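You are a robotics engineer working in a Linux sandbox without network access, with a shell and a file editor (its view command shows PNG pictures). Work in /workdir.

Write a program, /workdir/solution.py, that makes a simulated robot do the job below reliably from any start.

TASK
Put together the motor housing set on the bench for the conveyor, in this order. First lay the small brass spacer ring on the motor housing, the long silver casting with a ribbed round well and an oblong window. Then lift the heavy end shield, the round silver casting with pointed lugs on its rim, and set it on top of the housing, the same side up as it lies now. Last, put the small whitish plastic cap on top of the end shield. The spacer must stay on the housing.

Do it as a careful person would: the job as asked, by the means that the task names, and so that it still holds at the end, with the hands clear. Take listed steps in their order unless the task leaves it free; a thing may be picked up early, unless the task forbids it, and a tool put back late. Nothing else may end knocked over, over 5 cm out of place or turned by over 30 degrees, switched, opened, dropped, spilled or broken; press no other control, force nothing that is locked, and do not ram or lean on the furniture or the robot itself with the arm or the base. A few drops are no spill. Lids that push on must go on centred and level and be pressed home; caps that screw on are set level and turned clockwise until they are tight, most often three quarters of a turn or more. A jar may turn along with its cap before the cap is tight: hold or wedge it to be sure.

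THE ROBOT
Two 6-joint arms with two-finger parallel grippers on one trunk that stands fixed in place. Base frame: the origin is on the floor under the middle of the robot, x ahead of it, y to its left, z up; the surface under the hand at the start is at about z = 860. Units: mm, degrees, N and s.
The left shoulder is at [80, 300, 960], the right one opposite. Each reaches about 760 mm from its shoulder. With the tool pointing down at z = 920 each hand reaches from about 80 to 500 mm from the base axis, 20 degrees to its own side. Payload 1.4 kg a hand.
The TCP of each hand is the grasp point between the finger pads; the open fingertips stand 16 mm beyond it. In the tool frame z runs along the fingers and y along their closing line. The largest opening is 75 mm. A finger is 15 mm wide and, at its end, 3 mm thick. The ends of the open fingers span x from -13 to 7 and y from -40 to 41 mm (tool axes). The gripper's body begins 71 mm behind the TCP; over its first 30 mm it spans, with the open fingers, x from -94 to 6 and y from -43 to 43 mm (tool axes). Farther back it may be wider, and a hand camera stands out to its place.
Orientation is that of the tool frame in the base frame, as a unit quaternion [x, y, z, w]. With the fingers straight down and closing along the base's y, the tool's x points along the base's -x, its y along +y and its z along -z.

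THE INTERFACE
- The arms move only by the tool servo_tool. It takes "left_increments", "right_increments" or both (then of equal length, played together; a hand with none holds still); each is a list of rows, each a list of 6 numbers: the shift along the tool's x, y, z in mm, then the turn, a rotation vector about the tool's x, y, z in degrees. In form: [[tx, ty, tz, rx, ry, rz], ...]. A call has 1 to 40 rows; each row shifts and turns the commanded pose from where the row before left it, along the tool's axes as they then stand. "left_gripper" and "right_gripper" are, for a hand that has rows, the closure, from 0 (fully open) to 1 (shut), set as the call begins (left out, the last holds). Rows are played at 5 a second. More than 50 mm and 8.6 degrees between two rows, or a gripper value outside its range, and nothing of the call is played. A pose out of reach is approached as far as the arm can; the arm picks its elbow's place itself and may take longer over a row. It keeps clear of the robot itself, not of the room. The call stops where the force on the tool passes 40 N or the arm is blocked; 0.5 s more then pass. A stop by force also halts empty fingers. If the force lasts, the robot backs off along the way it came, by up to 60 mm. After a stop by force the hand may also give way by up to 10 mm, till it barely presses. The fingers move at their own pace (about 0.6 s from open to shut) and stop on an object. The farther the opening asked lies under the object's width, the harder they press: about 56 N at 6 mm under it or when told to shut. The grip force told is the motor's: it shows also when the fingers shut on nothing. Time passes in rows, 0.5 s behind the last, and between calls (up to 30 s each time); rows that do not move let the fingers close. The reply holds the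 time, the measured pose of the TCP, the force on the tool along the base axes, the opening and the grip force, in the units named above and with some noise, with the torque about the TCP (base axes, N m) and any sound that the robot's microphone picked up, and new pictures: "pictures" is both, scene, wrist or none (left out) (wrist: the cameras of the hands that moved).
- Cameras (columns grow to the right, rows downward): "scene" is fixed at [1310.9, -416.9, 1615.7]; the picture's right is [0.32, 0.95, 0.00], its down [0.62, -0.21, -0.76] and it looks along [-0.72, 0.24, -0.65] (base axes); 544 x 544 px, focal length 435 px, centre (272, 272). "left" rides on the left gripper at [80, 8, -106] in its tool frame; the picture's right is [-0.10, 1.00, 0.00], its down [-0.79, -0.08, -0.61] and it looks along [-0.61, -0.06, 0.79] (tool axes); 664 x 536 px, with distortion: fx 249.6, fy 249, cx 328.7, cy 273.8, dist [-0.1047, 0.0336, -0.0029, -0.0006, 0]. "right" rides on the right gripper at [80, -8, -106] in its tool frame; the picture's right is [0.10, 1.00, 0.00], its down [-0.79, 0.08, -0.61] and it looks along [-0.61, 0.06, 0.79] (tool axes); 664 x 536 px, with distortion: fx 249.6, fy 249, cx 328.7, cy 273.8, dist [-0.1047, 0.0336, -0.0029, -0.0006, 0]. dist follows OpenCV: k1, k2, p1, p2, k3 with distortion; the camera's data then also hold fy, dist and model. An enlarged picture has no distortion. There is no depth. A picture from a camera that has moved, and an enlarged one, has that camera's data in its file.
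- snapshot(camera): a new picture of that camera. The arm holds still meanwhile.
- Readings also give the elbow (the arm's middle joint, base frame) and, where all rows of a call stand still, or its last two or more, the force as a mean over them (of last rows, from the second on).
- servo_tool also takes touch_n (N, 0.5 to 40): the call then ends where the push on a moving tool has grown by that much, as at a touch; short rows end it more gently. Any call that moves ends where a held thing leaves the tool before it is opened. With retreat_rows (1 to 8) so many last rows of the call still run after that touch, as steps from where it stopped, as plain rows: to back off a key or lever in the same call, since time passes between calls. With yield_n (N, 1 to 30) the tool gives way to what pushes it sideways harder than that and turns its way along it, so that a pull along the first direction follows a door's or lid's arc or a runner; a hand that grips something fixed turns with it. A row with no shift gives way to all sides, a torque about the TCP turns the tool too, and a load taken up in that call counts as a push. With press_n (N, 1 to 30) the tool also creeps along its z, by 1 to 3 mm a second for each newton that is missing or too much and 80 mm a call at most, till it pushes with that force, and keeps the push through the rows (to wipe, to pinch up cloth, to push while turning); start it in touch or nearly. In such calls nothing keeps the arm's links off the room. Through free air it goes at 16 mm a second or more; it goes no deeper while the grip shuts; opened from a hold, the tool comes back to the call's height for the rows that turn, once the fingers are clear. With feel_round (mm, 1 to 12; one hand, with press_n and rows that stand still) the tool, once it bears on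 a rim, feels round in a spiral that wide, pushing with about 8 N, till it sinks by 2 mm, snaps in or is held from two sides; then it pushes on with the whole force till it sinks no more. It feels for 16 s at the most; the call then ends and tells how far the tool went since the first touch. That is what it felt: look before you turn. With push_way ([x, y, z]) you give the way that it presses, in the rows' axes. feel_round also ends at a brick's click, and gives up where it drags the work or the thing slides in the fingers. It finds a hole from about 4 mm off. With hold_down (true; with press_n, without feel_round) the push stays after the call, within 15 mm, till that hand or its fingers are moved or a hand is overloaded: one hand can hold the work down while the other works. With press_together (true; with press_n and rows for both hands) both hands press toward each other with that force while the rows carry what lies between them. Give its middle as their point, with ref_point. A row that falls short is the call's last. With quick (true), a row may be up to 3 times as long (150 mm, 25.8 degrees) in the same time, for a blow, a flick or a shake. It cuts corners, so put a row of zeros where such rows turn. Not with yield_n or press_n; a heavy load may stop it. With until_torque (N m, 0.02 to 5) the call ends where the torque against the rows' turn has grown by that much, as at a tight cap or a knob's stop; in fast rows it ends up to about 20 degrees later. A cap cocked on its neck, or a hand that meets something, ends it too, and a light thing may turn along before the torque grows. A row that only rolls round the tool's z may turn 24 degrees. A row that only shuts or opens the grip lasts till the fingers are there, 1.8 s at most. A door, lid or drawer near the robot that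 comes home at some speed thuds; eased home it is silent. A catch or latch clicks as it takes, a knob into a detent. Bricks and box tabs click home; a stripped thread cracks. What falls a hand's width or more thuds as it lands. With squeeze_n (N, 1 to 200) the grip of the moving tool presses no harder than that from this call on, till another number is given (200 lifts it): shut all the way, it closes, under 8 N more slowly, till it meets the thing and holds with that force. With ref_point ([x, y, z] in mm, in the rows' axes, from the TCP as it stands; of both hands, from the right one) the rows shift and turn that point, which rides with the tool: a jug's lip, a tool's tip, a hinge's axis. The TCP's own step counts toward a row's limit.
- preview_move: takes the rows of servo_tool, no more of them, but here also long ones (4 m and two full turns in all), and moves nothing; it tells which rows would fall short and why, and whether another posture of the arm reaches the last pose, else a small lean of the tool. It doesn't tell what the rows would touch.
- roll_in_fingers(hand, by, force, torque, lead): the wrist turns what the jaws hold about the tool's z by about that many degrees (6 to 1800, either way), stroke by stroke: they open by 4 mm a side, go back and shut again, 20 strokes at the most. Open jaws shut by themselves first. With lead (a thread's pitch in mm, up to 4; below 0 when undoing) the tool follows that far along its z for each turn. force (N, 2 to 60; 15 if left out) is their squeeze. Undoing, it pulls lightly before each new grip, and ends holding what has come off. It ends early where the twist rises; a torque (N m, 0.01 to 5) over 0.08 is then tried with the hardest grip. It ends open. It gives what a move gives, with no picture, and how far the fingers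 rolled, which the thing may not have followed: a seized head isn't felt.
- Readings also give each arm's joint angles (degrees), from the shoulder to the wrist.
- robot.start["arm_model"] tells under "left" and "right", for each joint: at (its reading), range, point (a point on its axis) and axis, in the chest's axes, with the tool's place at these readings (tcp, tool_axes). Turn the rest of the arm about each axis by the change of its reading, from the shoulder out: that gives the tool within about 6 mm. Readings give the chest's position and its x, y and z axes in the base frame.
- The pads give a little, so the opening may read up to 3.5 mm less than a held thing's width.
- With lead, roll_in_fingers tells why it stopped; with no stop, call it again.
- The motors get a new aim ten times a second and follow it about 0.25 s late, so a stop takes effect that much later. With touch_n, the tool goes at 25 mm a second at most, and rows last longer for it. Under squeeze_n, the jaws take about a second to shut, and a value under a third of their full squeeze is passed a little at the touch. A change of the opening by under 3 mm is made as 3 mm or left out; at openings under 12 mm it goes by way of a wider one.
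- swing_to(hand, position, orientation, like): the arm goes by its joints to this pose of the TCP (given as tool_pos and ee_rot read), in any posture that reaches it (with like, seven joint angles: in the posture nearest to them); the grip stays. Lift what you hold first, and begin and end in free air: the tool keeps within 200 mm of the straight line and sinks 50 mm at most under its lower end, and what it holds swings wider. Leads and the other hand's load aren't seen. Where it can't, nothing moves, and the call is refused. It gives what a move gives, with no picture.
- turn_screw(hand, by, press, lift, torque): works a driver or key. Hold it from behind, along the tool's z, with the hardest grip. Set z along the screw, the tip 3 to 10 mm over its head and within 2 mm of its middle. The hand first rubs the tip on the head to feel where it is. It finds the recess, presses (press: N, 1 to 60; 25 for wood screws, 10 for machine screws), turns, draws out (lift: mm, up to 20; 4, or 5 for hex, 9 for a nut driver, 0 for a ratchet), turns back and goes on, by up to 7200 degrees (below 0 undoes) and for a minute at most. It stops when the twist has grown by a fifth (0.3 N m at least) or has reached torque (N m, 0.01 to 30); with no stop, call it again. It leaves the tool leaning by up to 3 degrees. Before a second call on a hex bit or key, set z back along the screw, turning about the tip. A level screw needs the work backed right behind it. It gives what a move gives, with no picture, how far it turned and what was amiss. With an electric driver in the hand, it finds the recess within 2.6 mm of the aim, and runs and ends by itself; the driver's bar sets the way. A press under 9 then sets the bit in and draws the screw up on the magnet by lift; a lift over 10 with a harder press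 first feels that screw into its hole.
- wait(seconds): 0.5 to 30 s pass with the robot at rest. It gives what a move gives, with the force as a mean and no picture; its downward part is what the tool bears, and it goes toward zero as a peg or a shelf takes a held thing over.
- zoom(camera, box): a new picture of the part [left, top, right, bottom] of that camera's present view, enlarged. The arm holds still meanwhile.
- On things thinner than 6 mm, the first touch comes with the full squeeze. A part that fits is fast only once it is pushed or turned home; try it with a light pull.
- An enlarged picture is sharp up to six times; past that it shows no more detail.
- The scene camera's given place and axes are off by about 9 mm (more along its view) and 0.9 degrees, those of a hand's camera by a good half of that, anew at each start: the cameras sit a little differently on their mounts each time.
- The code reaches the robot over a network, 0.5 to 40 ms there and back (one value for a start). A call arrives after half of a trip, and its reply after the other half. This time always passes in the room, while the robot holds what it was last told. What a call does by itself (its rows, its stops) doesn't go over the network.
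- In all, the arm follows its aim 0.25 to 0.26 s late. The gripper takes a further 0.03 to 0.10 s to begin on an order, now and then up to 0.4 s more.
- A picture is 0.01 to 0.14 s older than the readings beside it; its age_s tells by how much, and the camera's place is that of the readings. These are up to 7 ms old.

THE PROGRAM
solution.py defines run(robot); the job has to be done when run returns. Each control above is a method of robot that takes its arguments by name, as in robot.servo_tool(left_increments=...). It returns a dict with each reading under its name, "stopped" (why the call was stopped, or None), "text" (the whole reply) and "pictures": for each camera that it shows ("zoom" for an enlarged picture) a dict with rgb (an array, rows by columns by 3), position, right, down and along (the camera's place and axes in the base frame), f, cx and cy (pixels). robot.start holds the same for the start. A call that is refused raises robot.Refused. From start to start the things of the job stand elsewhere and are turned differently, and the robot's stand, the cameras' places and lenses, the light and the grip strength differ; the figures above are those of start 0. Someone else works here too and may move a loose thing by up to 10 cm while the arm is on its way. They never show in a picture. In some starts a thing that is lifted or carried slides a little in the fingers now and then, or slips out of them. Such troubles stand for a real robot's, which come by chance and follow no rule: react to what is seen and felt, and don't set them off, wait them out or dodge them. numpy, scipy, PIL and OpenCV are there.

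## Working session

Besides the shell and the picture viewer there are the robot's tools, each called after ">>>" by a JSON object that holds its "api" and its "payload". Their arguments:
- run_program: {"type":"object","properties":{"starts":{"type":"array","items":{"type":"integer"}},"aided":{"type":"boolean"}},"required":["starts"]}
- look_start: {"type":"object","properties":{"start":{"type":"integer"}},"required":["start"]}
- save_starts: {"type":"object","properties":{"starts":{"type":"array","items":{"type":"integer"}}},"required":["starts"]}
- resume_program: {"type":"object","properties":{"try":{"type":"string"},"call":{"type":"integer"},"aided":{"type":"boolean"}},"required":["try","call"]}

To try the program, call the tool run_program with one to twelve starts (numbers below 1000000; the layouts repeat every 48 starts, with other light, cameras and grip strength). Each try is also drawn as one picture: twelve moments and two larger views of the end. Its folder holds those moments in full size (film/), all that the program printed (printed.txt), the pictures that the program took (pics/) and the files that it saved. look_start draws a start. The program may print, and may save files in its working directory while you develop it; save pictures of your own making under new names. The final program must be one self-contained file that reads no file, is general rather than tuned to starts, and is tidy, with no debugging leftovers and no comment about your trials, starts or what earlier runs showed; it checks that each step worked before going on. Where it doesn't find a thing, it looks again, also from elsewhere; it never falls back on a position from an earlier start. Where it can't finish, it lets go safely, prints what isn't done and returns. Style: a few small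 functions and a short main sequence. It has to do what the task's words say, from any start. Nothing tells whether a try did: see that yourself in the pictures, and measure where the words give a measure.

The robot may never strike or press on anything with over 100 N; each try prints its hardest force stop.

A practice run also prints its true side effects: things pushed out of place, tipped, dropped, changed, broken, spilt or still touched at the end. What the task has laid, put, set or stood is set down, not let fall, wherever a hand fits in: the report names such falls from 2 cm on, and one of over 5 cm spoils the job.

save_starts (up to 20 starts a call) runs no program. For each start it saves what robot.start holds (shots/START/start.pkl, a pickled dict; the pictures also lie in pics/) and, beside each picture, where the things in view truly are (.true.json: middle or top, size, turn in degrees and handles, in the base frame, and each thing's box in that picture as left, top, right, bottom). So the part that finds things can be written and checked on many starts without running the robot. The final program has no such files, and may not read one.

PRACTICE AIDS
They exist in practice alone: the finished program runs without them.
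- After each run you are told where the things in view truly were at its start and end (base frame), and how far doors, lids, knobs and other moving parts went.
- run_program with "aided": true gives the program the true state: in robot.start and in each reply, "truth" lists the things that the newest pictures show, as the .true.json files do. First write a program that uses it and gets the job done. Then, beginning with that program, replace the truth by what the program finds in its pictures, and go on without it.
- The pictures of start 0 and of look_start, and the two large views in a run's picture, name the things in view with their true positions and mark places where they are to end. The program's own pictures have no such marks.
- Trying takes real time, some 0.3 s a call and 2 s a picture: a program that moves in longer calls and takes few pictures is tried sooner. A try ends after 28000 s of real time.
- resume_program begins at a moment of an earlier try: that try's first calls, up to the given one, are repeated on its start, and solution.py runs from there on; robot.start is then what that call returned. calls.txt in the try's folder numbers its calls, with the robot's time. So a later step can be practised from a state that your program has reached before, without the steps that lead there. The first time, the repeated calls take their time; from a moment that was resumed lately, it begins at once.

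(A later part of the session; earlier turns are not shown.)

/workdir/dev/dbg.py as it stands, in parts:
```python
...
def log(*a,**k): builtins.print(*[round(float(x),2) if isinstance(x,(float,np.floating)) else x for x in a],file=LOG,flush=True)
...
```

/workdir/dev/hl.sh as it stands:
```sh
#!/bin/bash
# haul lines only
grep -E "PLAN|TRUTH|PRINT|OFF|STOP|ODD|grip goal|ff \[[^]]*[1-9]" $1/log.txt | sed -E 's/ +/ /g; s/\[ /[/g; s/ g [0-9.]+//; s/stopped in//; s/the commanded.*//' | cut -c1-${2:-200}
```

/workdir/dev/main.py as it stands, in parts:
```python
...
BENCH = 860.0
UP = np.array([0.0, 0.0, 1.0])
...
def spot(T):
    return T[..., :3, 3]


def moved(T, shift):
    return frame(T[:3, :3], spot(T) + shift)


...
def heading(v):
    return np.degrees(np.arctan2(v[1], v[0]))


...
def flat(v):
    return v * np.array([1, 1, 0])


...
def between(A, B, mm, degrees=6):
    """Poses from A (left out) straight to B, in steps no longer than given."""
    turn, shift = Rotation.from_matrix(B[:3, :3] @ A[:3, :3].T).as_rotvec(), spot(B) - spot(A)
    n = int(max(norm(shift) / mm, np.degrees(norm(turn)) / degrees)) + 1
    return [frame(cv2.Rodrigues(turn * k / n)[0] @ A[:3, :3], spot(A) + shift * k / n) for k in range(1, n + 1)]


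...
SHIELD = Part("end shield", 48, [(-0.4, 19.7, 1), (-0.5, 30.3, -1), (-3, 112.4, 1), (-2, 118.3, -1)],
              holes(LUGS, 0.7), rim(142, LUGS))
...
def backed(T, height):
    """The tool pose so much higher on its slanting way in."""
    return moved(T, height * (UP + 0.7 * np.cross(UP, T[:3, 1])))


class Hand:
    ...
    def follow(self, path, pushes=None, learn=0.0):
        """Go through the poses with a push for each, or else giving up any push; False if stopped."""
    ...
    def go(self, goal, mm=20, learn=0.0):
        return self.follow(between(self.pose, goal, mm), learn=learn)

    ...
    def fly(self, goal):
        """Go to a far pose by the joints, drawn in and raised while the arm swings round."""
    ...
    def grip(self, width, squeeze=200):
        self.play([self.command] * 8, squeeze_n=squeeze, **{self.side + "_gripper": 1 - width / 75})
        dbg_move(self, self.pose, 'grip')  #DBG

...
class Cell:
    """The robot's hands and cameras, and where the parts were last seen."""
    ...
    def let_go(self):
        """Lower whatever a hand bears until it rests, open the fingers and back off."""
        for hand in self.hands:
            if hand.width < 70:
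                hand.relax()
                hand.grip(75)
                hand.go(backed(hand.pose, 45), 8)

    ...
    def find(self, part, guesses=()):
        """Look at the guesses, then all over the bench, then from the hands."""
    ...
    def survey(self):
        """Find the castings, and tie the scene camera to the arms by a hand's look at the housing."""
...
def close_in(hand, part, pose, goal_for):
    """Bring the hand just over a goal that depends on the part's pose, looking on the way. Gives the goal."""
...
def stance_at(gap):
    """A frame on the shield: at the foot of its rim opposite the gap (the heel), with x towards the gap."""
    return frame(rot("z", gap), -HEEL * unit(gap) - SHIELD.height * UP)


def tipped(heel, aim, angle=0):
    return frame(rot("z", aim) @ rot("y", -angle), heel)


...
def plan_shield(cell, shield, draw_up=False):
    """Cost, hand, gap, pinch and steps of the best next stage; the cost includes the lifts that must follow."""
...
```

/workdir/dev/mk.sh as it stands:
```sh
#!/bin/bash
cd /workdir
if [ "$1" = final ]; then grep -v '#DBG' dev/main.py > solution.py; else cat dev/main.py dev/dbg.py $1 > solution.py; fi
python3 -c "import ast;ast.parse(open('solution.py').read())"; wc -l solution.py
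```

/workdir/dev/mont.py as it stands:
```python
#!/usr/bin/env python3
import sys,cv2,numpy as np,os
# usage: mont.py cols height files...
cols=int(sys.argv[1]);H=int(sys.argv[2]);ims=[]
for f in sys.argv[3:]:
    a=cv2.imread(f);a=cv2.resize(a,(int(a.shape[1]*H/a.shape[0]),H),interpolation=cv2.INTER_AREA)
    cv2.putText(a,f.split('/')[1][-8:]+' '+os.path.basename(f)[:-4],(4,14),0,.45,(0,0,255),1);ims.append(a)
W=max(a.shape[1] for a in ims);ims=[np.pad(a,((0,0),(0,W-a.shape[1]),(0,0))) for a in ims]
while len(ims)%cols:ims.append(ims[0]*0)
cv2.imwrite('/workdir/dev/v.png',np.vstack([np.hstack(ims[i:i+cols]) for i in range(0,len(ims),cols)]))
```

>>> {"api": "run_program", "payload": {"starts": [13,21,33], "aided": true}}

```text
start 13: the program ran to its end; ended at 199 s after 135 calls; force stops 0; side effects: none; picture: runs/031_start13/film.png
truly, at the start (base frame, mm): twelve millimetre brass spacer middle [538.0, 296.0, 866.0], turned 79.0 degrees; motor housing middle [519.0, 80.0, 899.0], turned 0.0 degrees; end shield middle [513.0, -350.0, 884.0], turned -144.0 degrees; blanking cap middle [616.0, 294.0, 870.0], turned -120.0 degrees; kitchen scale middle [740.0, 650.0, 869.0], turned -90.0 degrees
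truly, at the end (base frame, mm): twelve millimetre brass spacer middle [538.0, 296.0, 866.0], turned 79.0 degrees; motor housing middle [519.0, 80.0, 899.0], turned 0.0 degrees; end shield middle [563.0, 72.0, 962.0], turned -139.0 degrees; blanking cap middle [616.0, 294.0, 870.0], turned -120.0 degrees
truly, parts that move: gauge plunger slides from 0 (shut) to 35 (open) mm: -0 at the start, -0 to -0 on the way, -0 at the end
Trying again: the end shield did not follow the hand.
Trying again: the end shield did not follow the hand.

start 21: the program ran to its end; ended at 168 s after 120 calls; force stops 0; side effects: none; picture: runs/031_start21/film.png
truly, at the start (base frame, mm): twelve millimetre brass spacer middle [561.0, 162.0, 866.0], turned -6.0 degrees; motor housing middle [557.0, -29.0, 899.0], turned 0.0 degrees; end shield middle [621.0, -436.0, 884.0], turned 71.0 degrees; blanking cap middle [635.0, 257.0, 870.0], turned -98.0 degrees; kitchen scale tare button middle [654.0, 545.0, 879.0], slid to -0.0 (shut 0.0, open 2.0); ball bearing middle [828.0, 319.0, 872.0], turned -90.0 degrees; ball bearing middle [828.0, 224.0, 872.0], turned -70.0 degrees
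truly, at the end (base frame, mm): twelve millimetre brass spacer middle [561.0, 162.0, 866.0], turned -6.0 degrees; motor housing middle [557.0, -29.0, 899.0], turned 0.0 degrees; end shield middle [594.0, -40.0, 962.0], turned 95.0 degrees; blanking cap middle [635.0, 257.0, 870.0], turned -98.0 degrees
truly, parts that move: kitchen scale tare button slides from 0 (shut) to 2 (open) mm: -0 at the start, -0 to -0 on the way, -0 at the end; gauge plunger slides from 0 (shut) to 35 (open) mm: -0 at the start, -0 to -0 on the way, -0 at the end; emergency stop slides from 0 (shut) to 8 (open) mm: 0 at the start, 0 to 0 on the way, 0 at the end; press button slides from 0 (shut) to 4 (open) mm: -0 at the start, -0 to -0 on the way, -0 at the end
Trying again: the end shield did not follow the hand.
Trying again: the end shield did not follow the hand.

start 33: the program ran to its end; ended at 117 s after 91 calls; force stops 0; side effects: none; picture: runs/031_start33/film.png
truly, at the start (base frame, mm): twelve millimetre brass spacer middle [460.0, 251.0, 866.0], turned -37.0 degrees; motor housing middle [581.0, 6.0, 899.0], turned 14.0 degrees; end shield middle [667.0, -371.0, 884.0], turned -88.0 degrees; blanking cap middle [748.0, 233.0, 870.0], turned 2.0 degrees
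truly, at the end (base frame, mm): twelve millimetre brass spacer middle [460.0, 251.0, 866.0], turned -37.0 degrees; motor housing middle [581.0, 6.0, 899.0], turned 14.0 degrees; end shield middle [667.0, -371.0, 884.0], turned -88.0 degrees; blanking cap middle [748.0, 233.0, 870.0], turned 2.0 degrees; gauge plunger middle [900.0, -370.0, 1006.0], slid to -0.0 (shut 0.0, open 35.0); steel pinion middle [740.0, -600.0, 871.0], turned -90.0 degrees
truly, parts that move: gauge plunger slides from 0 (shut) to 35 (open) mm: -0 at the start, -0 to -0 on the way, -0 at the end
Trying again: the end shield is not where it was.
Trying again: the end shield is not where it was.
Trying again: the end shield is not where it was.
Trying again: the end shield is not where it was.
Trying again: the end shield is not where it was.
Trying again: the end shield is not where it was.
the end shield could not be centred on the housing
```

```bash
cd /workdir; for n in 13 21; do echo == $n; dev/hl.sh runs/031_start$n 230 | head -40; done; grep -E "LOC|PLAN" runs/031_start33/log.txt | head -12; ls runs/031_start33/pics | head -30
```

```text
== 13
OFF shield [-42.9 -422.9 -11. ] 0.77
 TRUTH [('spacer', [538.0, 296.0, 866.0], 79.0, 0), ('cap', [616.0, 294.0, 870.0], -120.0, 0), ('shield', [513.0, -350.0, 884.0], -144.0, 0), ('housing', [519.0, 80.0, 899.0], 0.0, 0)]
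PLAN shield 45.71 right gap 238 tilt 32.0 steps 27 end [537.3 -179.6 953.6]
 t=38.6 r grip goal [500. -215. 909.6] err [0. 0. 0.] rot [0. 0. 0.] ff [0. 0. 0.] lag 6 dq [0.1 1.1 -0.5 -0.3 0.6 -0.1] F [-4.5, -1.6, 1.6] w 45.4 
 t=41.3 r goal [544.4 -40.5 996.5] err [-20.4 -191.4 54. ] rot [-0.9 -12.4 9.8] ff [0. 0. 0.] lag 0 dq [0. 0. 0. 0. 0. 0.] F [0.5, -0.2, 1.2] w 0.0 STOP  row 9 (right hand): the held thing left the tool; 
PRINT Trying again: the end shield did not follow the hand.
 t=46.0 r grip goal [524.3 -232.3 1050.2] err [0. 0. 0.] rot [0. 0. 0.] ff [0. 0. 0.] lag 1 dq [0.2 0.2 -0.4 0.2 -0.3 -0.1] F [-2.0, -0.7, -0.7] w 74.2 
OFF shield [-42.1 -424.3 -11. ] 0.86
 TRUTH [('spacer', [538.0, 296.0, 866.0], 79.0, 0), ('cap', [616.0, 294.0, 870.0], -120.0, 0), ('shield', [513.0, -351.0, 884.0], -144.0, 0), ('housing', [519.0, 80.0, 899.0], 0.0, 0)]
PLAN shield 45.08 right gap 238 tilt 32.0 steps 27 end [537. -179.6 953.6]
 t=65.1 r grip goal [502.7 -216.9 909.9] err [0. 0. 0.] rot [0. 0. 0.] ff [0. 0. 0.] lag 7 dq [0.1 1. 0.1 -0.8 0.6 0.1] F [-3.0, -0.2, 2.2] w 45.6 
 TRUTH [('spacer', [538.0, 296.0, 866.0], 79.0, 0), ('shield', [536.0, -167.0, 931.0], -155.0, 18), ('housing', [519.0, 80.0, 899.0], 0.0, 0)]
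 t=78.8 r grip goal [543. -45.3 1000.8] err [0. 0. 0.] rot [0. 0. 0.] ff [0. 0. 0.] lag 3 dq [0.3 0.4 -0.3 0.2 -0.4 -0.3] F [-5.8, -3.3, -3.5] w 75.1 
OFF shield [-25.8 -249.2 33.9] 18.68
 TRUTH [('spacer', [538.0, 296.0, 866.0], 79.0, 0), ('cap', [616.0, 294.0, 870.0], -120.0, 0), ('shield', [536.0, -168.0, 931.0], -156.0, 18), ('housing', [519.0, 80.0, 899.0], 0.0, 0)]
PLAN shield 20.0 right gap 56 tilt 40.0 steps 21 end [556.7 62.2 986. ]
 t=99.4 r grip goal [512.7 -297.9 916.1] err [0. 0. 0.] rot [0. 0. 0.] ff [0. 0. 0.] lag 9 dq [-0. 0.9 0.2 0.1 -0.3 -0.7] F [-1.6, -0.4, 2.7] w 55.6 
 t=103.4 r goal [523.7 -225.6 993.3] err [11.4 21.1 23. ] rot [3.7 -4.8 2.2] ff [0. 0. 0.] lag 0 dq [0. 0. 0. 0. 0. 0.] F [-0.4, -0.3, 0.2] w 0.0 STOP  row 15 (right hand): the held thing left the tool; 
PRINT Trying again: the end shield did not follow the hand.
 t=108.0 r grip goal [534.9 -203.7 1015.8] err [0. 0. 0.] rot [0. 0. 0.] ff [0. 0. 0.] lag 1 dq [0.1 0.4 -0.4 0.2 -0.2 -0. ] F [-1.2, -1.1, 0.3] w 74.8 
OFF shield [-25.6 -214.3 40.8] 21.91
 TRUTH [('spacer', [538.0, 296.0, 866.0], 79.0, 0), ('cap', [616.0, 294.0, 870.0], -120.0, 0), ('shield', [537.0, -131.0, 939.0], -153.0, 21), ('housing', [519.0, 80.0, 899.0], 0.0, 0)]
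PLAN shield 20.0 right gap 56 tilt 40.0 steps 22 end [556.7 62.2 986. ]
 t=126.8 r grip goal [522.2 -260.3 916.7] err [0. 0. 0.] rot [0. 0. 0.] ff [0. 0. 0.] lag 8 dq [0.1 0.9 0.1 0. -0.5 -0.4] F [-3.6, 0.8, 3.3] w 55.9 
 t=130.3 r goal [526.7 -225.6 994.3] err [-0.7 3.3 -4.2] rot [1.2 0.4 -0.1] ff [0.3 3.6 3.7] lag 38 dq [1.4 -0.7 -2.3 -3. 2.1 0.3] F [-5.0, -4.7, -5.8] w 55.1 
 t=131.6 r goal [527.5 -215. 994.3] err [-2.6 1.9 -4.5] rot [1.1 1. -0.2] ff [0.4 3.5 2.5] lag 34 dq [1.5 -0.4 -1.7 -3.2 2. 0.2] F [-3.5, -5.8, -4.3] w 55.1 
 t=132.9 r goal [528.4 -204.4 994.3] err [-3.5 -0.1 -4.7] rot [1.1 1.1 -0.2] ff [0.7 3.7 1.2] lag 31 dq [1.8 0.2 -1.7 -2.7 2. 0.4] F [-6.1, -5.1, -5.1] w 55.1 
 t=134.2 r goal [529.2 -193.8 994.3] err [-3.1 -1.3 -5. ] rot [1.1 1.4 -0.4] ff [1. 3.9 0. ] lag 31 dq [2. 0.4 -1.2 -2.9 2.2 0.5] F [-4.6, -7.6, -3.6] w 55.1 
 t=135.6 r goal [530. -183.2 994.3] err [-1.6 3.5 -5.3] rot [1.1 0.9 0.1] ff [1.3 4.1 0. ] lag 28 dq [1.4 0.2 -1.3 -2.7 2.3 0.6] F [-4.4, -6.7, -2.7] w 55.1 
 t=136.9 r goal [530.9 -172.6 994.3] err [-1.9 -1.4 -5.2] rot [1. 1. -0.] ff [1.5 3.7 0. ] lag 31 dq [1.9 0.5 -1.7 -2.9 1.6 0.8] F [-6.5, -7.3, -2.8] w 55.1 
 t=138.2 r goal [531.7 -162. 994.3] err [-1.5 -1.3 -4.7] rot [0.9 1. -0.6] ff [1.7 3.8 0. ] lag 32 dq [1.8 0.4 -1.3 -3.6 2.2 0.4] F [-5.0, -8.2, -3.7] w 55.1 
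 t=139.5 r goal [532.5 -151.4 994.3] err [0.8 -2.7 -4.7] rot [0.9 1. -0.7] ff [1.8 4. 0. ] lag 34 dq [2.1 0. -0.8 -4. 2.1 0.6] F [-5.3, -7.1, -3.7] w 55.1 
 t=140.8 r goal [536. -135.7 994.3] err [2.2 -1.5 -4.7] rot [0.8 0.4 -0.9] ff [2.4 4.2 0. ] lag 36 dq [1.8 0.1 -1.3 -4.1 2.6 0.5] F [-9.4, -11.5, -5.0] w 55.1 
 t=142.2 r goal [539.5 -120. 994.3] err [1.3 -4.8 -4.3] rot [0.7 0.3 -1.4] ff [2.2 4.3 0. ] lag 39 dq [2.1 0.6 -1.9 -3.8 3. 0.4] F [-4.4, -7.9, -2.7] w 55.1 
 t=143.5 r goal [542.9 -104.3 994.3] err [2. -2.8 -4.2] rot [0.7 0.2 -1. ] ff [2. 4.8 0. ] lag 40 dq [2.1 0.5 -1.8 -3.9 3.3 0.8] F [-5.7, -8.6, -3.4] w 55.1 
 t=144.8 r goal [546.4 -88.5 994.3] err [2. -3.5 -3.8] rot [0.7 0.4 -0.8] ff [1.8 5.1 0. ] lag 42 dq [2.4 0.4 -1.5 -4.3 3.2 1. ] F [-5.5, -9.0, -3.7] w 55.1 
 t=146.1 r goal [549.9 -72.7 994.3] err [0.1 0.2 -3.6] rot [0.8 0.4 -0.7] ff [1.6 5.4 0. ] lag 41 dq [2. 0.4 -1.5 -4.6 3.8 0.7] F [-6.6, -9.5, -4.0] w 55.1 
 t=147.4 r goal [553.4 -57. 994.3] err [-0.1 -1. -3.6] rot [0.9 0.7 -0.3] ff [1.6 5.4 0. ] lag 43 dq [2.3 0.7 -1.7 -4.6 3. 1.2] F [-5.3, -10.7, -2.9] w 54.8 
 TRUTH [('spacer', [538.0, 296.0, 866.0], 79.0, 0), ('shield', [553.0, 65.0, 962.0], -143.0, 0), ('housing', [519.0, 80.0, 899.0], 0.0, 0)]
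 t=154.4 r grip goal [554.4 -61.6 990.4] err [0. 0. 0.] rot [0. 0. 0.] ff [0. 0. 0.] lag 3 dq [0.4 0.4 -0.4 0.4 -0.5 -0.1] F [-0.3, -0.2, -0.8] w 74.8 
== 21
OFF shield [33.4 -410.6 -11. ] 1.45
 TRUTH [('spacer', [561.0, 162.0, 866.0], -6.0, 0), ('cap', [635.0, 257.0, 870.0], -98.0, 0), ('shield', [621.0, -436.0, 884.0], 71.0, 0), ('housing', [557.0, -29.0, 899.0], 0.0, 0)]
PLAN shield 59.63 right gap 0 tilt 48.0 steps 28 end [605.8 -261.8 953.6]
 t=39.4 r grip goal [664.9 -319.3 916.7] err [0. 0. 0.] rot [0. 0. 0.] ff [0. 0. 0.] lag 8 dq [0.1 0.8 -0.1 -0.2 0.6 -0.1] F [-0.7, -0.2, 1.8] w 35.3 
 t=42.4 r goal [595. -153.6 1005.9] err [82.5 -195.3 130.8] rot [3.1 -20.2 -18.2] ff [0. 0. 0.] lag 0 dq [0. 0. 0. 0. 0. 0.] F [0.6, 0.5, -0.7] w 0.0 STOP  row 10 (right hand): the held thing left the tool; 
PRINT Trying again: the end shield did not follow the hand.
 t=47.0 r grip goal [678. -347.9 1135.2] err [0. 0. 0.] rot [0. 0. 0.] ff [0. 0. 0.] lag 6 dq [0.3 0.6 -0.1 -0.2 -0.4 -0. ] F [-3.9, 0.1, -0.7] w 74.9 
OFF shield [34.4 -414.7 -11. ] 1.47
 TRUTH [('spacer', [561.0, 162.0, 866.0], -6.0, 0), ('cap', [635.0, 257.0, 870.0], -98.0, 0), ('shield', [622.0, -439.0, 884.0], 70.0, 0), ('housing', [557.0, -29.0, 899.0], 0.0, 0)]
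PLAN shield 60.02 right gap 0 tilt 48.0 steps 29 end [605.8 -261.8 953.6]
 t=72.7 r grip goal [664.9 -322.6 915.2] err [0. 0. 0.] rot [0. 0. 0.] ff [0. 0. 0.] lag 8 dq [-0.2 1.2 -0.6 -0.1 0.4 0. ] F [-4.6, 0.5, 0.6] w 34.6 
 t=75.8 r goal [592.4 -152.4 1004.3] err [78.1 -205.8 132.8] rot [5. -19.1 -18.2] ff [0. 0. 0.] lag 0 dq [0. 0. 0. 0. 0. 0.] F [0.6, 0.3, -0.4] w 0.0 STOP  row 11 (right hand): the held thing left the tool; 
PRINT Trying again: the end shield did not follow the hand.
 t=80.6 r grip goal [671.3 -357.9 1129.8] err [0. 0. 0.] rot [0. 0. 0.] ff [0. 0. 0.] lag 3 dq [0.1 0.9 -1.2 0.9 -0.2 -0.1] F [-3.9, 1.6, -1.5] w 74.9 
OFF shield [35.6 -418.4 -11. ] 1.46
 TRUTH [('spacer', [561.0, 162.0, 866.0], -6.0, 0), ('cap', [635.0, 257.0, 870.0], -98.0, 0), ('shield', [623.0, -443.0, 884.0], 69.0, 0), ('housing', [557.0, -29.0, 899.0], 0.0, 0)]
PLAN shield 60.45 right gap 0 tilt 48.0 steps 29 end [605.8 -261.8 953.6]
 t=103.3 r grip goal [668.8 -327.7 915.6] err [0. 0. 0.] rot [0. 0. 0.] ff [0. 0. 0.] lag 9 dq [-0.2 0.8 0.3 -0.4 0.4 -0.3] F [-7.0, -0.8, 0.2] w 35.0 
 TRUTH [('spacer', [561.0, 162.0, 866.0], -6.0, 0), ('shield', [590.0, -268.0, 931.0], 89.0, 19), ('housing', [557.0, -29.0, 899.0], 0.0, 0)]
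 t=117.5 r grip goal [590.3 -154.7 1005. ] err [0. 0. 0.] rot [0. 0. 0.] ff [0. 0. 0.] lag 8 dq [0.1 0.4 0.7 -0.3 -0.2 -0.4] F [1.1, -1.1, 1.9] w 74.5 
OFF shield [-1.3 -247.2 33.1] 18.31
 TRUTH [('spacer', [561.0, 162.0, 866.0], -6.0, 0), ('cap', [635.0, 257.0, 870.0], -98.0, 0), ('shield', [590.0, -269.0, 931.0], 89.0, 19), ('housing', [557.0, -29.0, 899.0], 0.0, 0)]
PLAN shield 22.0 right gap 182 tilt 44.0 steps 21 end [600.3 -19.4 986. ]
 t=136.4 r grip goal [595.4 -400. 918. ] err [0. 0. 0.] rot [0. 0. 0.] ff [0. 0. 0.] lag 9 dq [0.1 0.9 -0.3 0.1 -1.5 -0.2] F [-1.5, -0.8, 2.2] w 36.5 
 t=140.2 r goal [592.6 -324.3 992.4] err [1.5 0.3 2.4] rot [0.4 -0.4 0.1] ff [-0.2 3.7 3.5] lag 38 dq [1.6 -2. -0.1 -2.8 3.4 1.2] F [6.5, -5.8, -1.4] w 36.5 
 t=141.5 r goal [591.8 -309.7 992.4] err [2.5 -2.7 1.3] rot [0.4 -0.3 -0.2] ff [-0.4 4. 1.8] lag 34 dq [2.1 -1.7 0.7 -1.5 3.6 1.4] F [4.1, -5.8, 0.5] w 36.5 
 t=142.8 r goal [591. -295.2 992.4] err [1.7 -1.7 0.9] rot [0.4 -0.5 -0.2] ff [-0.6 4.7 0. ] lag 35 dq [2.2 -0.6 0.4 0.9 4.3 1.6] F [7.1, -5.3, 2.7] w 36.1 
 t=144.2 r goal [590.2 -280.6 992.4] err [1.3 0. 1.8] rot [-0. -0.5 -0.1] ff [-0.8 4.9 0. ] lag 35 dq [2. -0.6 0.5 1. 5. 1.8] F [5.9, -5.3, 2.5] w 36.1 
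 t=145.5 r goal [589.4 -266.1 992.4] err [0.8 -5.5 1.8] rot [-0. -0.3 -0.5] ff [-0.9 4.9 0. ] lag 40 dq [2.6 -0.3 0.7 0.7 4.8 2. ] F [4.0, -7.2, 1.3] w 36.1 
 t=146.8 r goal [588.6 -251.5 992.4] err [0.6 -4.5 1.1] rot [-0.1 -0.3 -0.9] ff [-1. 5.4 0. ] lag 43 dq [2.6 0.6 0.2 0.8 5.9 1.8] F [-0.5, -5.2, 1.0] w 36.1 
 t=148.2 r goal [592. -236.3 992.4] err [0. -3.8 1.3] rot [0. -0.1 -0.8] ff [0.1 5.8 0. ] lag 44 dq [2.6 1.1 -0.7 -0.9 6. 1.8] F [-5.7, -7.7, -2.8] w 35.7 
 t=149.5 r goal [595.4 -221. 992.4] err [-1.3 -2.2 1.5] rot [0.2 -0. -0.7] ff [0.1 6.2 0. ] lag 45 dq [2.7 1.3 -0.9 -1.2 6.2 1.8] F [-6.9, -8.2, 0.2] w 35.7 
 t=150.8 r goal [598.7 -205.6 992.4] err [-1.6 1.5 1.8] rot [0.4 -0.1 -0.3] ff [0.3 6.4 0. ] lag 44 dq [2.4 1.4 -1. -1.6 6.3 1.7] F [-0.9, -7.5, -2.8] w 35.7 
 t=152.1 r goal [602.1 -190.2 992.4] err [-2.1 2.3 2.2] rot [0.7 0.2 -0.2] ff [0.4 6.3 0. ] lag 42 dq [2.4 1.3 -0.7 -2.3 5.7 1.5] F [-7.6, -8.2, -0.3] w 35.7 
 t=153.5 r goal [605.5 -174.7 992.4] err [-2.3 2. 2.2] rot [0.7 -0.1 -0.1] ff [0.6 6. 0. ] lag 41 dq [2.3 1.6 -1.4 -2.1 5.4 1.6] F [-6.9, -8.2, 0.1] w 35.3 
 t=154.8 r goal [608.8 -159.2 992.4] err [-1.6 1.4 2.5] rot [0.6 0.2 -0.2] ff [0.8 5.8 0. ] lag 41 dq [2.3 1.1 -0.5 -3.3 5.1 1.4] F [-5.8, -7.0, -0.3] w 35.3 
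 TRUTH [('spacer', [561.0, 162.0, 866.0], -6.0, 0), ('shield', [594.0, -40.0, 962.0], 95.0, 0), ('housing', [557.0, -29.0, 899.0], 0.0, 0)]
 t=161.4 r grip goal [607.7 -161.3 994.7] err [0. 0. 0.] rot [0. 0. 0.] ff [0. 0. 0.] lag 5 dq [0.1 0.7 -0.4 0.1 0.1 0.2] F [-4.2, -0.8, -1.4] w 74.9 
OFF shield [-2.6 -8.9 67. ] 1.39
 TRUTH [('spacer', [561.0, 162.0, 866.0], -6.0, 0), ('cap', [635.0, 257.0, 870.0], -98.0, 0), ('shield', [594.0, -40.0, 962.0], 95.0, 0), ('housing', [557.0, -29.0, 899.0], 0.0, 0)]
 LOC housing from [1075. -996. 1856.] at [616.   -3.5 925.3] d [146.   -3.5   6.3] lean 0.81 yaw 14.2 score 0.76 hub 0.91 [0.88, 0.23, 0.12, 0.16, 0.24, 0.88, 0.29]
 LOC housing from [ 329.  168. 1162.] at [623.6  13.3 930. ] d [10.7 10.  11. ] lean 2.64 yaw 15.45 score 0.74 hub 0.89 [0.89, 0.89, 0.28, 0.22, 0.2, 0.89, 0.89]
 LOC housing from [1075. -996. 1856.] at [615.6  -3.1 925.2] d [ 2.8 -6.4  6.2] lean 1.03 yaw 14.24 score 0.75 hub 0.91 [0.9, 0.24, 0.16, 0.07, 0.11, 0.9, 0.17]
 LOC end shield from [1083. -980. 1850.] at [ 657.1 -364.   899.9] d [187.1  36.   -8.1] lean 0.74 yaw -88.32 score 0.78 hub 0.86 [0.84, 0.24, 0.25, 0.23, 0.22, 0.84, 0.17]
 LOC end shield from [1083. -980. 1850.] at [ 657.  -364.3  899.8] d [-3.7  5.  -8.2] lean 0.64 yaw -88.28 score 0.75 hub 0.86 [0.83, 0.1, 0.15, 0.2, 0.22, 0.83, 0.1]
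 LOC housing from [1083. -980. 1850.] at [623.6  13.6 918.8] d [ 0.   0.3 -0.2] lean 1.0 yaw 14.18 score 0.73 hub 0.92 [0.91, 0.17, 0.19, 0.19, 0.18, 0.91, 0.11]
PLAN shield 54.61 right gap 182 tilt 48.0 steps 24 end [ 641.4 -228.6  953.6]
 LOC end shield from [ 455. -262. 1004.] at [ 669.7 -372.5  900.1] d [ 9.1 -3.  -7.9] lean 4.06 yaw -85.13 score 0.39 hub 0.7 [0.54, 0.26, 0.26, 0.18, 0.54, 0.54, 0.25]
 LOC end shield from [ 490. -272.  955.] at [ 673.5 -374.5  901.6] d [ 3.8 -1.9  1.5] lean 3.6 yaw -85.98 score 0.32 hub 0.58 [0.42, 0.42, 0.42, 0.42, 0.42, 0.42, 0.42]
 LOC end shield from [1083. -980. 1850.] at [ 656.8 -364.1  899.5] d [-3.8  5.5 -8.5] lean 0.68 yaw -88.24 score 0.75 hub 0.86 [0.83, 0.2, 0.21, 0.15, 0.22, 0.83, 0.21]
 LOC housing from [1083. -980. 1850.] at [624.1  12.3 920.2] d [ 0.4 -1.2  1.2] lean 0.9 yaw 14.13 score 0.73 hub 0.9 [0.91, 0.09, 0.21, 0.05, 0.21, 0.91, 0.16]
PLAN shield 54.82 right gap 182 tilt 48.0 steps 24 end [ 641.  -228.5  953.6]
000_left.json
000_left.png
000_right.json
000_right.png
000_scene.json
000_scene.png
006_zoom.json
006_zoom.png
010_zoom.json
010_zoom.png
012_left.json
012_left.png
015_zoom.json
015_zoom.png
016_zoom.json
016_zoom.png
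017_zoom.json
017_zoom.png
018_zoom.json
018_zoom.png
019_scene.json
019_scene.png
024_zoom.json
024_zoom.png
026_right.json
026_right.png
029_right.json
029_right.png
033_zoom.json
033_zoom.png
```

```bash
cd /workdir; grep -E "grip goal" runs/031_start13/log.txt runs/031_start21/log.txt runs/029_start*/log.txt | grep -v "w 7[45]" | sed -E 's/err.*lag/lag/' | cut -c1-200; ls runs/031_start21/pics/*zoom.png | tr '\n' ' '; sed -n 25,60p runs/031_start21/calls.txt | cut -c1-200
```

```text
runs/031_start13/log.txt:  t=38.6 r grip goal [ 500.  -215.   909.6] lag 6 dq [ 0.1  1.1 -0.5 -0.3  0.6 -0.1] F [-4.5, -1.6, 1.6] w 45.4 g 53.9 
runs/031_start13/log.txt:  t=65.1 r grip goal [ 502.7 -216.9  909.9] lag 7 dq [ 0.1  1.   0.1 -0.8  0.6  0.1] F [-3.0, -0.2, 2.2] w 45.6 g 54.3 
runs/031_start13/log.txt:  t=99.4 r grip goal [ 512.7 -297.9  916.1] lag 9 dq [-0.   0.9  0.2  0.1 -0.3 -0.7] F [-1.6, -0.4, 2.7] w 55.6 g 53.7 
runs/031_start13/log.txt:  t=126.8 r grip goal [ 522.2 -260.3  916.7] lag 8 dq [ 0.1  0.9  0.1  0.  -0.5 -0.4] F [-3.6, 0.8, 3.3] w 55.9 g 53.8 
runs/031_start13/log.txt:  t=181.8 r grip goal [552.3 -63.9 988.7] lag 13 dq [-0.1  0.8  0.8 -0.1  0.2 -0.6] F [-1.0, -0.2, 3.5] w 55.4 g 53.6 
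runs/031_start21/log.txt:  t=39.4 r grip goal [ 664.9 -319.3  916.7] lag 8 dq [ 0.1  0.8 -0.1 -0.2  0.6 -0.1] F [-0.7, -0.2, 1.8] w 35.3 g 49.3 
runs/031_start21/log.txt:  t=72.7 r grip goal [ 664.9 -322.6  915.2] lag 8 dq [-0.2  1.2 -0.6 -0.1  0.4  0. ] F [-4.6, 0.5, 0.6] w 34.6 g 50.0 
runs/031_start21/log.txt:  t=103.3 r grip goal [ 668.8 -327.7  915.6] lag 9 dq [-0.2  0.8  0.3 -0.4  0.4 -0.3] F [-7.0, -0.8, 0.2] w 35.0 g 50.1 
runs/031_start21/log.txt:  t=136.4 r grip goal [ 595.4 -400.   918. ] lag 9 dq [ 0.1  0.9 -0.3  0.1 -1.5 -0.2] F [-1.5, -0.8, 2.2] w 36.5 g 49.6 
runs/029_start13/log.txt:  t=37.8 r grip goal [ 502.6 -215.   909.6] lag 7 dq [ 0.1  0.9 -0.  -0.4  0.7  0.1] F [-5.3, -1.0, 1.7] w 46.2 g 53.6 
runs/029_start13/log.txt:  t=89.5 r grip goal [ 509.3 -346.1  915.6] lag 22 dq [ 1.1  3.2 -1.5  2.2 -2.6 -3.1] F [-5.5, 1.0, 3.2] w 55.6 g 54.0 
runs/029_start13/log.txt:  t=138.0 r grip goal [ 437.3 -135.8  910.6] lag 9 dq [ 0.3  0.8  0.3  0.3 -0.5  0.3] F [-0.9, -1.6, 2.8] w 36.5 g 53.7 
runs/029_start13/log.txt:  t=194.9 r grip goal [ 622.6 -285.4  914.6] lag 21 dq [ 1.1  2.6 -1.7  2.5 -2.8 -0.3] F [-4.3, 0.1, 2.0] w 34.6 g 53.1 
runs/029_start21/log.txt:  t=39.0 r grip goal [ 663.7 -319.5  914.9] lag 9 dq [-0.   1.5 -1.1  0.3  0.5  0.1] F [-3.4, -0.6, 0.8] w 34.6 g 50.0 
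runs/029_start21/log.txt:  t=74.1 r grip goal [ 645.2 -321.4  915.5] lag 26 dq [-1.   2.3 -0.4  1.8  1.9 -2.9] F [-7.7, 1.0, 1.6] w 35.7 g 49.6 
runs/029_start21/log.txt:  t=109.7 r grip goal [ 629.3 -323.   915.2] lag 12 dq [ 0.4 -0.8  3.5 -2.4  0.1 -1.2] F [-2.4, 0.2, 1.0] w 35.0 g 49.9 
runs/029_start21/log.txt:  t=146.8 r grip goal [ 621.9 -323.4  917.1] lag 24 dq [ 0.5  1.3  0.7  2.1  0.1 -0.5] F [-1.8, -0.1, 1.0] w 36.5 g 50.0 
runs/029_start47/log.txt:  t=40.4 r grip goal [ 560.3 -338.3  906.1] lag 10 dq [ 0.   1.2 -0.  -1.4  1.   0.1] F [-6.4, 0.8, 1.5] w 54.9 g 49.5 
runs/029_start47/log.txt:  t=102.1 r grip goal [ 471.2 -425.6  911.1] lag 10 dq [-0.1  0.8  0.6 -0.6 -1.  -0.4] F [-0.8, 0.6, 2.6] w 42.3 g 50.5 
runs/031_start21/pics/006_zoom.png runs/031_start21/pics/010_zoom.png runs/031_start21/pics/015_zoom.png runs/031_start21/pics/016_zoom.png runs/031_start21/pics/017_zoom.png runs/031_start21/pics/018_zoom.png runs/031_start21/pics/037_zoom.png runs/031_start21/pics/045_zoom.png runs/031_start21/pics/046_zoom.png runs/031_start21/pics/068_zoom.png runs/031_start21/pics/076_zoom.png runs/031_start21/pics/077_zoom.png runs/031_start21/pics/095_zoom.png runs/031_start21/pics/105_zoom.png runs/031_start21/pics/119_zoom.png runs/031_start21/pics/142_zoom.png 25 32.6 s wait
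26 32.6 s snapshot
27 34.2 s servo_tool
28 34.9 s servo_tool
29 36.9 s servo_tool
30 39.4 s servo_tool
31 39.4 s zoom
32 42.4 s servo_tool
33 44.5 s servo_tool
34 47.0 s servo_tool
35 49.0 s servo_tool
36 51.7 s servo_tool
37 51.7 s zoom
38 52.5 s zoom
39 53.6 s snapshot
40 56.1 s servo_tool
41 57.5 s servo_tool
42 58.2 s servo_tool
43 58.9 s servo_tool
44 59.6 s servo_tool
45 60.6 s wait
46 60.6 s snapshot
47 62.6 s servo_tool
48 63.4 s servo_tool
49 64.1 s servo_tool
50 64.8 s servo_tool
51 65.8 s wait
52 65.8 s snapshot
53 67.3 s servo_tool
54 68.1 s servo_tool
55 70.0 s servo_tool
56 72.7 s servo_tool
57 72.7 s zoom
58 75.8 s servo_tool
59 77.9 s servo_tool
60 80.6 s servo_tool
```

```bash
cd /workdir; ls runs/031_start13/pics/*zoom.png | tr '\n' ' '; python3 dev/mont.py 3 480 runs/031_start21/pics/{037,068,095}_zoom.png runs/031_start13/pics/{037,068,092}_zoom.png 2>&1 | tail -1
```

```text
runs/031_start13/pics/006_zoom.png runs/031_start13/pics/010_zoom.png runs/031_start13/pics/015_zoom.png runs/031_start13/pics/016_zoom.png runs/031_start13/pics/017_zoom.png runs/031_start13/pics/018_zoom.png runs/031_start13/pics/023_zoom.png runs/031_start13/pics/035_zoom.png runs/031_start13/pics/043_zoom.png runs/031_start13/pics/044_zoom.png runs/031_start13/pics/058_zoom.png runs/031_start13/pics/069_zoom.png runs/031_start13/pics/083_zoom.png runs/031_start13/pics/091_zoom.png runs/031_start13/pics/105_zoom.png runs/031_start13/pics/130_zoom.png runs/031_start13/pics/148_zoom.png runs/031_start13/pics/158_zoom.png AttributeError: 'NoneType' object has no attribute 'shape'
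```

```bash
cd /workdir; python3 dev/mont.py 3 480 runs/031_start21/pics/{037,068,095}_zoom.png runs/031_start13/pics/{035,058,083}_zoom.png 2>&1 | tail -1
```

```text
(no output)
```

View /workdir/dev/v.png

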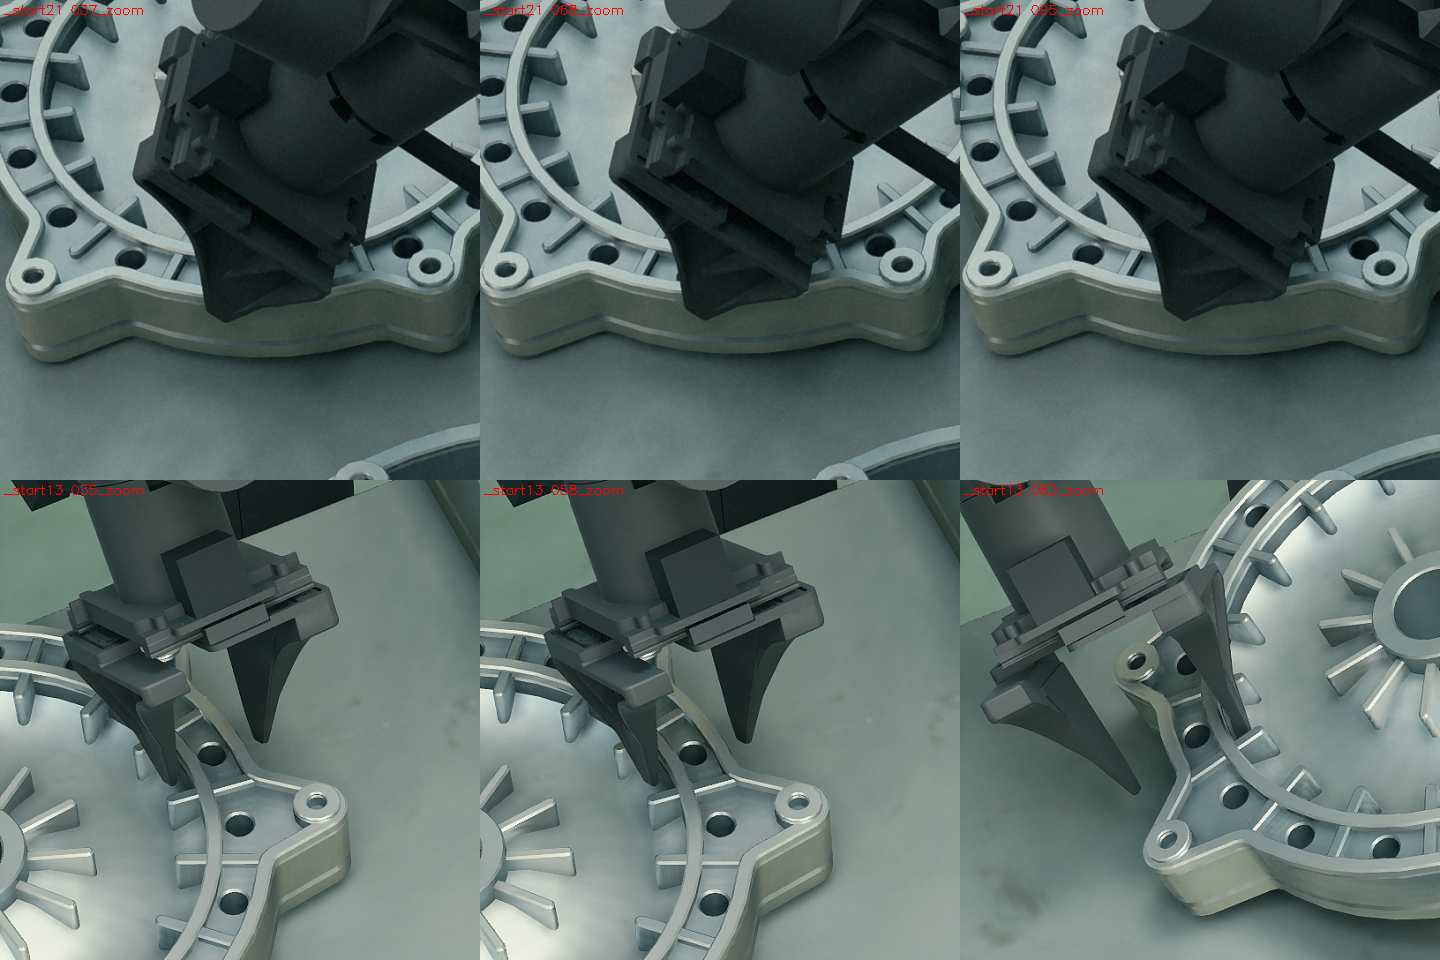

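```bash
cd /workdir; cat > dev/x4.py <<'E'
def run(robot):
    cell = Cell(robot); cell.survey()
    for trial in range(8):
        shield=cell.find(SHIELD,[cell.known[SHIELD]])
        _, hand, gap, pinch, steps = plan_shield(cell, shield)
        stance = shield @ stance_at(gap)
        hand.fly(backed(stance @ pinch, 150))
        try: hand.go(moved(close_in(hand, SHIELD, shield, lambda pose: pose @ stance_at(gap) @ pinch), -6 * UP), 6)
        except Trouble: log('RES not seen'); continue
        hand.grip(0); w0=hand.width
        offset = spot(hand.pose) - spot(stance @ pinch); grasp = inv(stance) @ moved(hand.pose, -offset)
        per=(18,7)[trial%2]
        top=tipped(flat(spot(stance))+UP*BENCH,heading(stance[:3,0]),24)
        up=[moved(T@grasp,offset) for T in between(stance,top,99,per/276*57.3)]
        up=up[:: 1]
        P=[hand.pose]*3+up+up[::-1][1:]+[hand.pose]*2
        F=[UP*10.5*k for k in (.33,.66,1)]+[UP*10.5]*(2*len(up)-1)+[UP*5,UP*0]
        t=hand.reply['time']; p0=spot(hand.pose)
        ok=hand.follow(P,F)
        log('RES',trial,'gap',gap,'tilt',np.degrees(np.arccos(-pinch[2,2])),'per',per,'rows',len(P),ok,'w',w0,hand.width,'moved',spot(hand.pose)-p0,hand.reply['stopped'])
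        cell.let_go()
E
dev/mk.sh dev/x4.py
```

```text
898 solution.py
```

>>> {"api": "run_program", "payload": {"starts": [21,13,47,2], "aided": false}}

```text
start 21: the program ran to its end; ended at 277 s after 162 calls; force stops 0; side effects: none; picture: runs/032_start21/film.png
truly, at the start (base frame, mm): twelve millimetre brass spacer middle [561.0, 162.0, 866.0], turned -6.0 degrees; motor housing middle [557.0, -29.0, 899.0], turned 0.0 degrees; end shield middle [621.0, -436.0, 884.0], turned 71.0 degrees; blanking cap middle [635.0, 257.0, 870.0], turned -98.0 degrees; kitchen scale tare button middle [654.0, 545.0, 879.0], slid to -0.0 (shut 0.0, open 2.0); ball bearing middle [828.0, 319.0, 872.0], turned -90.0 degrees; ball bearing middle [828.0, 224.0, 872.0], turned -70.0 degrees
truly, at the end (base frame, mm): twelve millimetre brass spacer middle [561.0, 162.0, 866.0], turned -6.0 degrees; motor housing middle [557.0, -29.0, 899.0], turned 0.0 degrees; end shield middle [608.0, -436.0, 884.0], turned 76.0 degrees; blanking cap middle [635.0, 257.0, 870.0], turned -98.0 degrees; gauge plunger middle [850.0, -470.0, 1006.0], slid to -0.0 (shut 0.0, open 35.0); steel pinion middle [690.0, -700.0, 871.0], turned -90.0 degrees
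truly, parts that move: kitchen scale tare button slides from 0 (shut) to 2 (open) mm: -0 at the start, -0 to -0 on the way, -0 at the end; gauge plunger slides from 0 (shut) to 35 (open) mm: -0 at the start, -0 to -0 on the way, -0 at the end; emergency stop slides from 0 (shut) to 8 (open) mm: 0 at the start, 0 to 0 on the way, 0 at the end; press button slides from 0 (shut) to 4 (open) mm: -0 at the start, -0 to -0 on the way, -0 at the end

start 13: the program ran to its end; ended at 259 s after 152 calls; force stops 0; side effects: none; picture: runs/032_start13/film.png
truly, at the start (base frame, mm): twelve millimetre brass spacer middle [538.0, 296.0, 866.0], turned 79.0 degrees; motor housing middle [519.0, 80.0, 899.0], turned 0.0 degrees; end shield middle [513.0, -350.0, 884.0], turned -144.0 degrees; blanking cap middle [616.0, 294.0, 870.0], turned -120.0 degrees; kitchen scale middle [740.0, 650.0, 869.0], turned -90.0 degrees
truly, at the end (base frame, mm): twelve millimetre brass spacer middle [538.0, 296.0, 866.0], turned 79.0 degrees; motor housing middle [519.0, 80.0, 899.0], turned 0.0 degrees; end shield middle [500.0, -338.0, 884.0], turned -140.0 degrees; blanking cap middle [616.0, 294.0, 870.0], turned -120.0 degrees
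truly, parts that move: gauge plunger slides from 0 (shut) to 35 (open) mm: -0 at the start, -0 to -0 on the way, -0 at the end

start 47: the program ran to its end; ended at 271 s after 162 calls; force stops 1, the hardest at 40 N; side effects: none; picture: runs/032_start47/film.png
truly, at the start (base frame, mm): twelve millimetre brass spacer middle [389.0, 252.0, 866.0], turned -175.0 degrees; motor housing middle [507.0, -53.0, 899.0], turned 177.0 degrees; end shield middle [514.0, -460.0, 884.0], turned 14.0 degrees; blanking cap middle [614.0, 263.0, 870.0], turned -71.0 degrees; kitchen scale tare button middle [604.0, 495.0, 879.0], slid to -0.0 (shut 0.0, open 2.0); ball bearing middle [709.0, 328.0, 872.0], turned -90.0 degrees; ball bearing middle [709.0, 233.0, 872.0], turned -70.0 degrees; bearing tray middle [751.0, 280.0, 877.0], turned -90.0 degrees
truly, at the end (base frame, mm): twelve millimetre brass spacer middle [389.0, 252.0, 866.0], turned -175.0 degrees; motor housing middle [507.0, -53.0, 899.0], turned 177.0 degrees; end shield middle [500.0, -459.0, 884.0], turned 19.0 degrees; blanking cap middle [614.0, 263.0, 870.0], turned -71.0 degrees; gauge plunger middle [800.0, -520.0, 1006.0], slid to -0.0 (shut 0.0, open 35.0); steel pinion middle [640.0, -750.0, 871.0], turned -90.0 degrees
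truly, parts that move: kitchen scale tare button slides from 0 (shut) to 2 (open) mm: -0 at the start, -0 to -0 on the way, -0 at the end; gauge plunger slides from 0 (shut) to 35 (open) mm: -0 at the start, -0 to -0 on the way, -0 at the end

start 2: the program ran to its end; ended at 278 s after 155 calls; force stops 0; side effects: none; picture: runs/032_start2/film.png
truly, at the start (base frame, mm): twelve millimetre brass spacer middle [527.0, 199.0, 866.0], turned -117.0 degrees; motor housing middle [557.0, -100.0, 899.0], turned 0.0 degrees; end shield middle [548.0, -503.0, 884.0], turned 1.0 degrees; blanking cap middle [646.0, 262.0, 870.0], turned -91.0 degrees; kitchen scale tare button middle [654.0, 495.0, 879.0], slid to -0.0 (shut 0.0, open 2.0); kitchen scale middle [740.0, 550.0, 869.0], turned -90.0 degrees; ball bearing middle [828.0, 248.0, 872.0], turned -90.0 degrees
truly, at the end (base frame, mm): twelve millimetre brass spacer middle [527.0, 199.0, 866.0], turned -117.0 degrees; motor housing middle [557.0, -100.0, 899.0], turned 0.0 degrees; end shield middle [522.0, -486.0, 884.0], turned 13.0 degrees; blanking cap middle [646.0, 262.0, 870.0], turned -91.0 degrees; gauge plunger middle [850.0, -520.0, 1006.0], slid to -0.0 (shut 0.0, open 35.0); steel pinion middle [690.0, -750.0, 871.0], turned -90.0 degrees
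truly, parts that move: kitchen scale tare button slides from 0 (shut) to 2 (open) mm: -0 at the start, -0 to -0 on the way, -0 at the end; gauge plunger slides from 0 (shut) to 35 (open) mm: -0 at the start, -0 to -0 on the way, -0 at the end
```

```bash
cd /workdir; for n in 21 13 47 2; do echo == $n; grep -E "^RES" runs/032_start$n/log.txt | cut -c1-190; done
```

```text
== 21
RES 0 gap 0 tilt 48.0 per 18 rows 18 True w 34.6 34.6 moved [-5.5  5.8  0.9] None
RES 1 gap 0 tilt 48.0 per 7 rows 40 True w 35.0 35.0 moved [-3.   3.4  0.4] None
RES 2 gap 0 tilt 48.0 per 18 rows 18 True w 35.3 35.0 moved [-5.5  2.3  1.3] None
RES 3 gap 0 tilt 44.0 per 7 rows 40 True w 34.6 34.6 moved [-3.   2.3  0.7] None
RES 4 gap 0 tilt 44.0 per 18 rows 18 True w 35.0 34.6 moved [-5.2  3.3  1.1] None
RES 5 gap 0 tilt 44.0 per 7 rows 40 True w 34.6 34.2 moved [-4.3  2.6  0.1] None
RES 6 gap 0 tilt 44.0 per 18 rows 18 False w 35.0 0.0 moved [ 15.  -31.4 190.4] stopped in row 10 (right hand): the held thing left the tool; the commanded pose is now the measured one
RES 7 gap 0 tilt 44.0 per 7 rows 40 True w 35.7 35.3 moved [-2.   1.9  0.8] None
== 13
RES 0 gap 238 tilt 32.0 per 18 rows 18 True w 46.2 45.9 moved [-4.9  0.9  0.5] None
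RES 1 gap 238 tilt 32.0 per 7 rows 36 True w 45.1 44.8 moved [-1.8  1.2  1.2] None
RES 2 gap 238 tilt 32.0 per 18 rows 18 False w 45.4 0.0 moved [ 27.   -9.9 120.5] stopped in row 7 (right hand): the held thing left the tool; the commanded pose is now the measured one
RES 3 gap 238 tilt 32.0 per 7 rows 38 True w 46.2 46.2 moved [-3.7  0.9  0.4] None
RES 4 gap 238 tilt 32.0 per 18 rows 18 True w 45.6 45.1 moved [-3.6  1.7  0.9] None
RES 5 gap 238 tilt 32.0 per 7 rows 36 True w 45.4 45.1 moved [-2.5  1.2  0.5] None
RES 6 gap 238 tilt 32.0 per 18 rows 18 True w 45.6 45.4 moved [-3.4  1.2  0.7] None
RES 7 gap 238 tilt 32.0 per 7 rows 36 True w 45.6 45.4 moved [-4.6  0.8  0.3] None
== 47
RES 0 gap 56 tilt 32.0 per 18 rows 18 False w 54.9 0.0 moved [ 20.  -17.7 129.4] stopped in row 7 (right hand): the held thing left the tool; the commanded pose is now the measured one
RES 1 gap 56 tilt 32.0 per 7 rows 38 False w 54.6 0.0 moved [  7.8 -30.6 169. ] stopped in row 19 (right hand): the held thing left the tool; the commanded pose is now the measured one
RES 2 gap 56 tilt 32.0 per 18 rows 18 True w 54.6 54.2 moved [-3.6  2.1  0.6] None
RES 3 gap 56 tilt 32.0 per 7 rows 38 True w 54.2 54.2 moved [-3.8 -0.2  0.7] None
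RES 4 gap 56 tilt 32.0 per 18 rows 18 True w 54.6 54.2 moved [-5.8  2.7  0.2] None
RES 5 gap 56 tilt 32.0 per 7 rows 38 False w 54.9 0.0 moved [ 25.  -10.2 104.3] stopped in row 9 (right hand): the held thing left the tool; the commanded pose is now the measured one
RES 6 gap 56 tilt 32.0 per 18 rows 18 False w 54.6 54.2 moved [-4.4  0.8  0.8] stopped in row 18 (right hand): the force on the tool passed its limit at 40 N (the readings are from after the
RES 7 gap 56 tilt 32.0 per 7 rows 38 True w 54.6 54.2 moved [-4.   0.5  0.3] None
== 2
RES 0 gap 56 tilt 36.0 per 18 rows 18 True w 54.9 54.6 moved [-6.9  5.4  0.7] None
RES 1 gap 56 tilt 36.0 per 7 rows 36 True w 55.3 54.7 moved [-5.   3.1  0.2] None
RES 2 gap 56 tilt 36.0 per 18 rows 18 True w 55.1 54.6 moved [-7.9  4.2  0.4] None
RES 3 gap 56 tilt 36.0 per 7 rows 38 True w 54.7 54.4 moved [-4.5  2.4  0.2] None
RES 4 gap 56 tilt 36.0 per 18 rows 18 True w 54.9 54.6 moved [-6.2  4.   0.6] None
RES 5 gap 56 tilt 36.0 per 7 rows 38 True w 55.3 54.7 moved [-5.9  3.3  0.6] None
RES 6 gap 56 tilt 36.0 per 18 rows 18 True w 55.3 54.7 moved [-6.3  2.6  0.9] None
RES 7 gap 56 tilt 32.0 per 7 rows 38 True w 54.9 54.4 moved [-5.8  4.   0.6] None
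```

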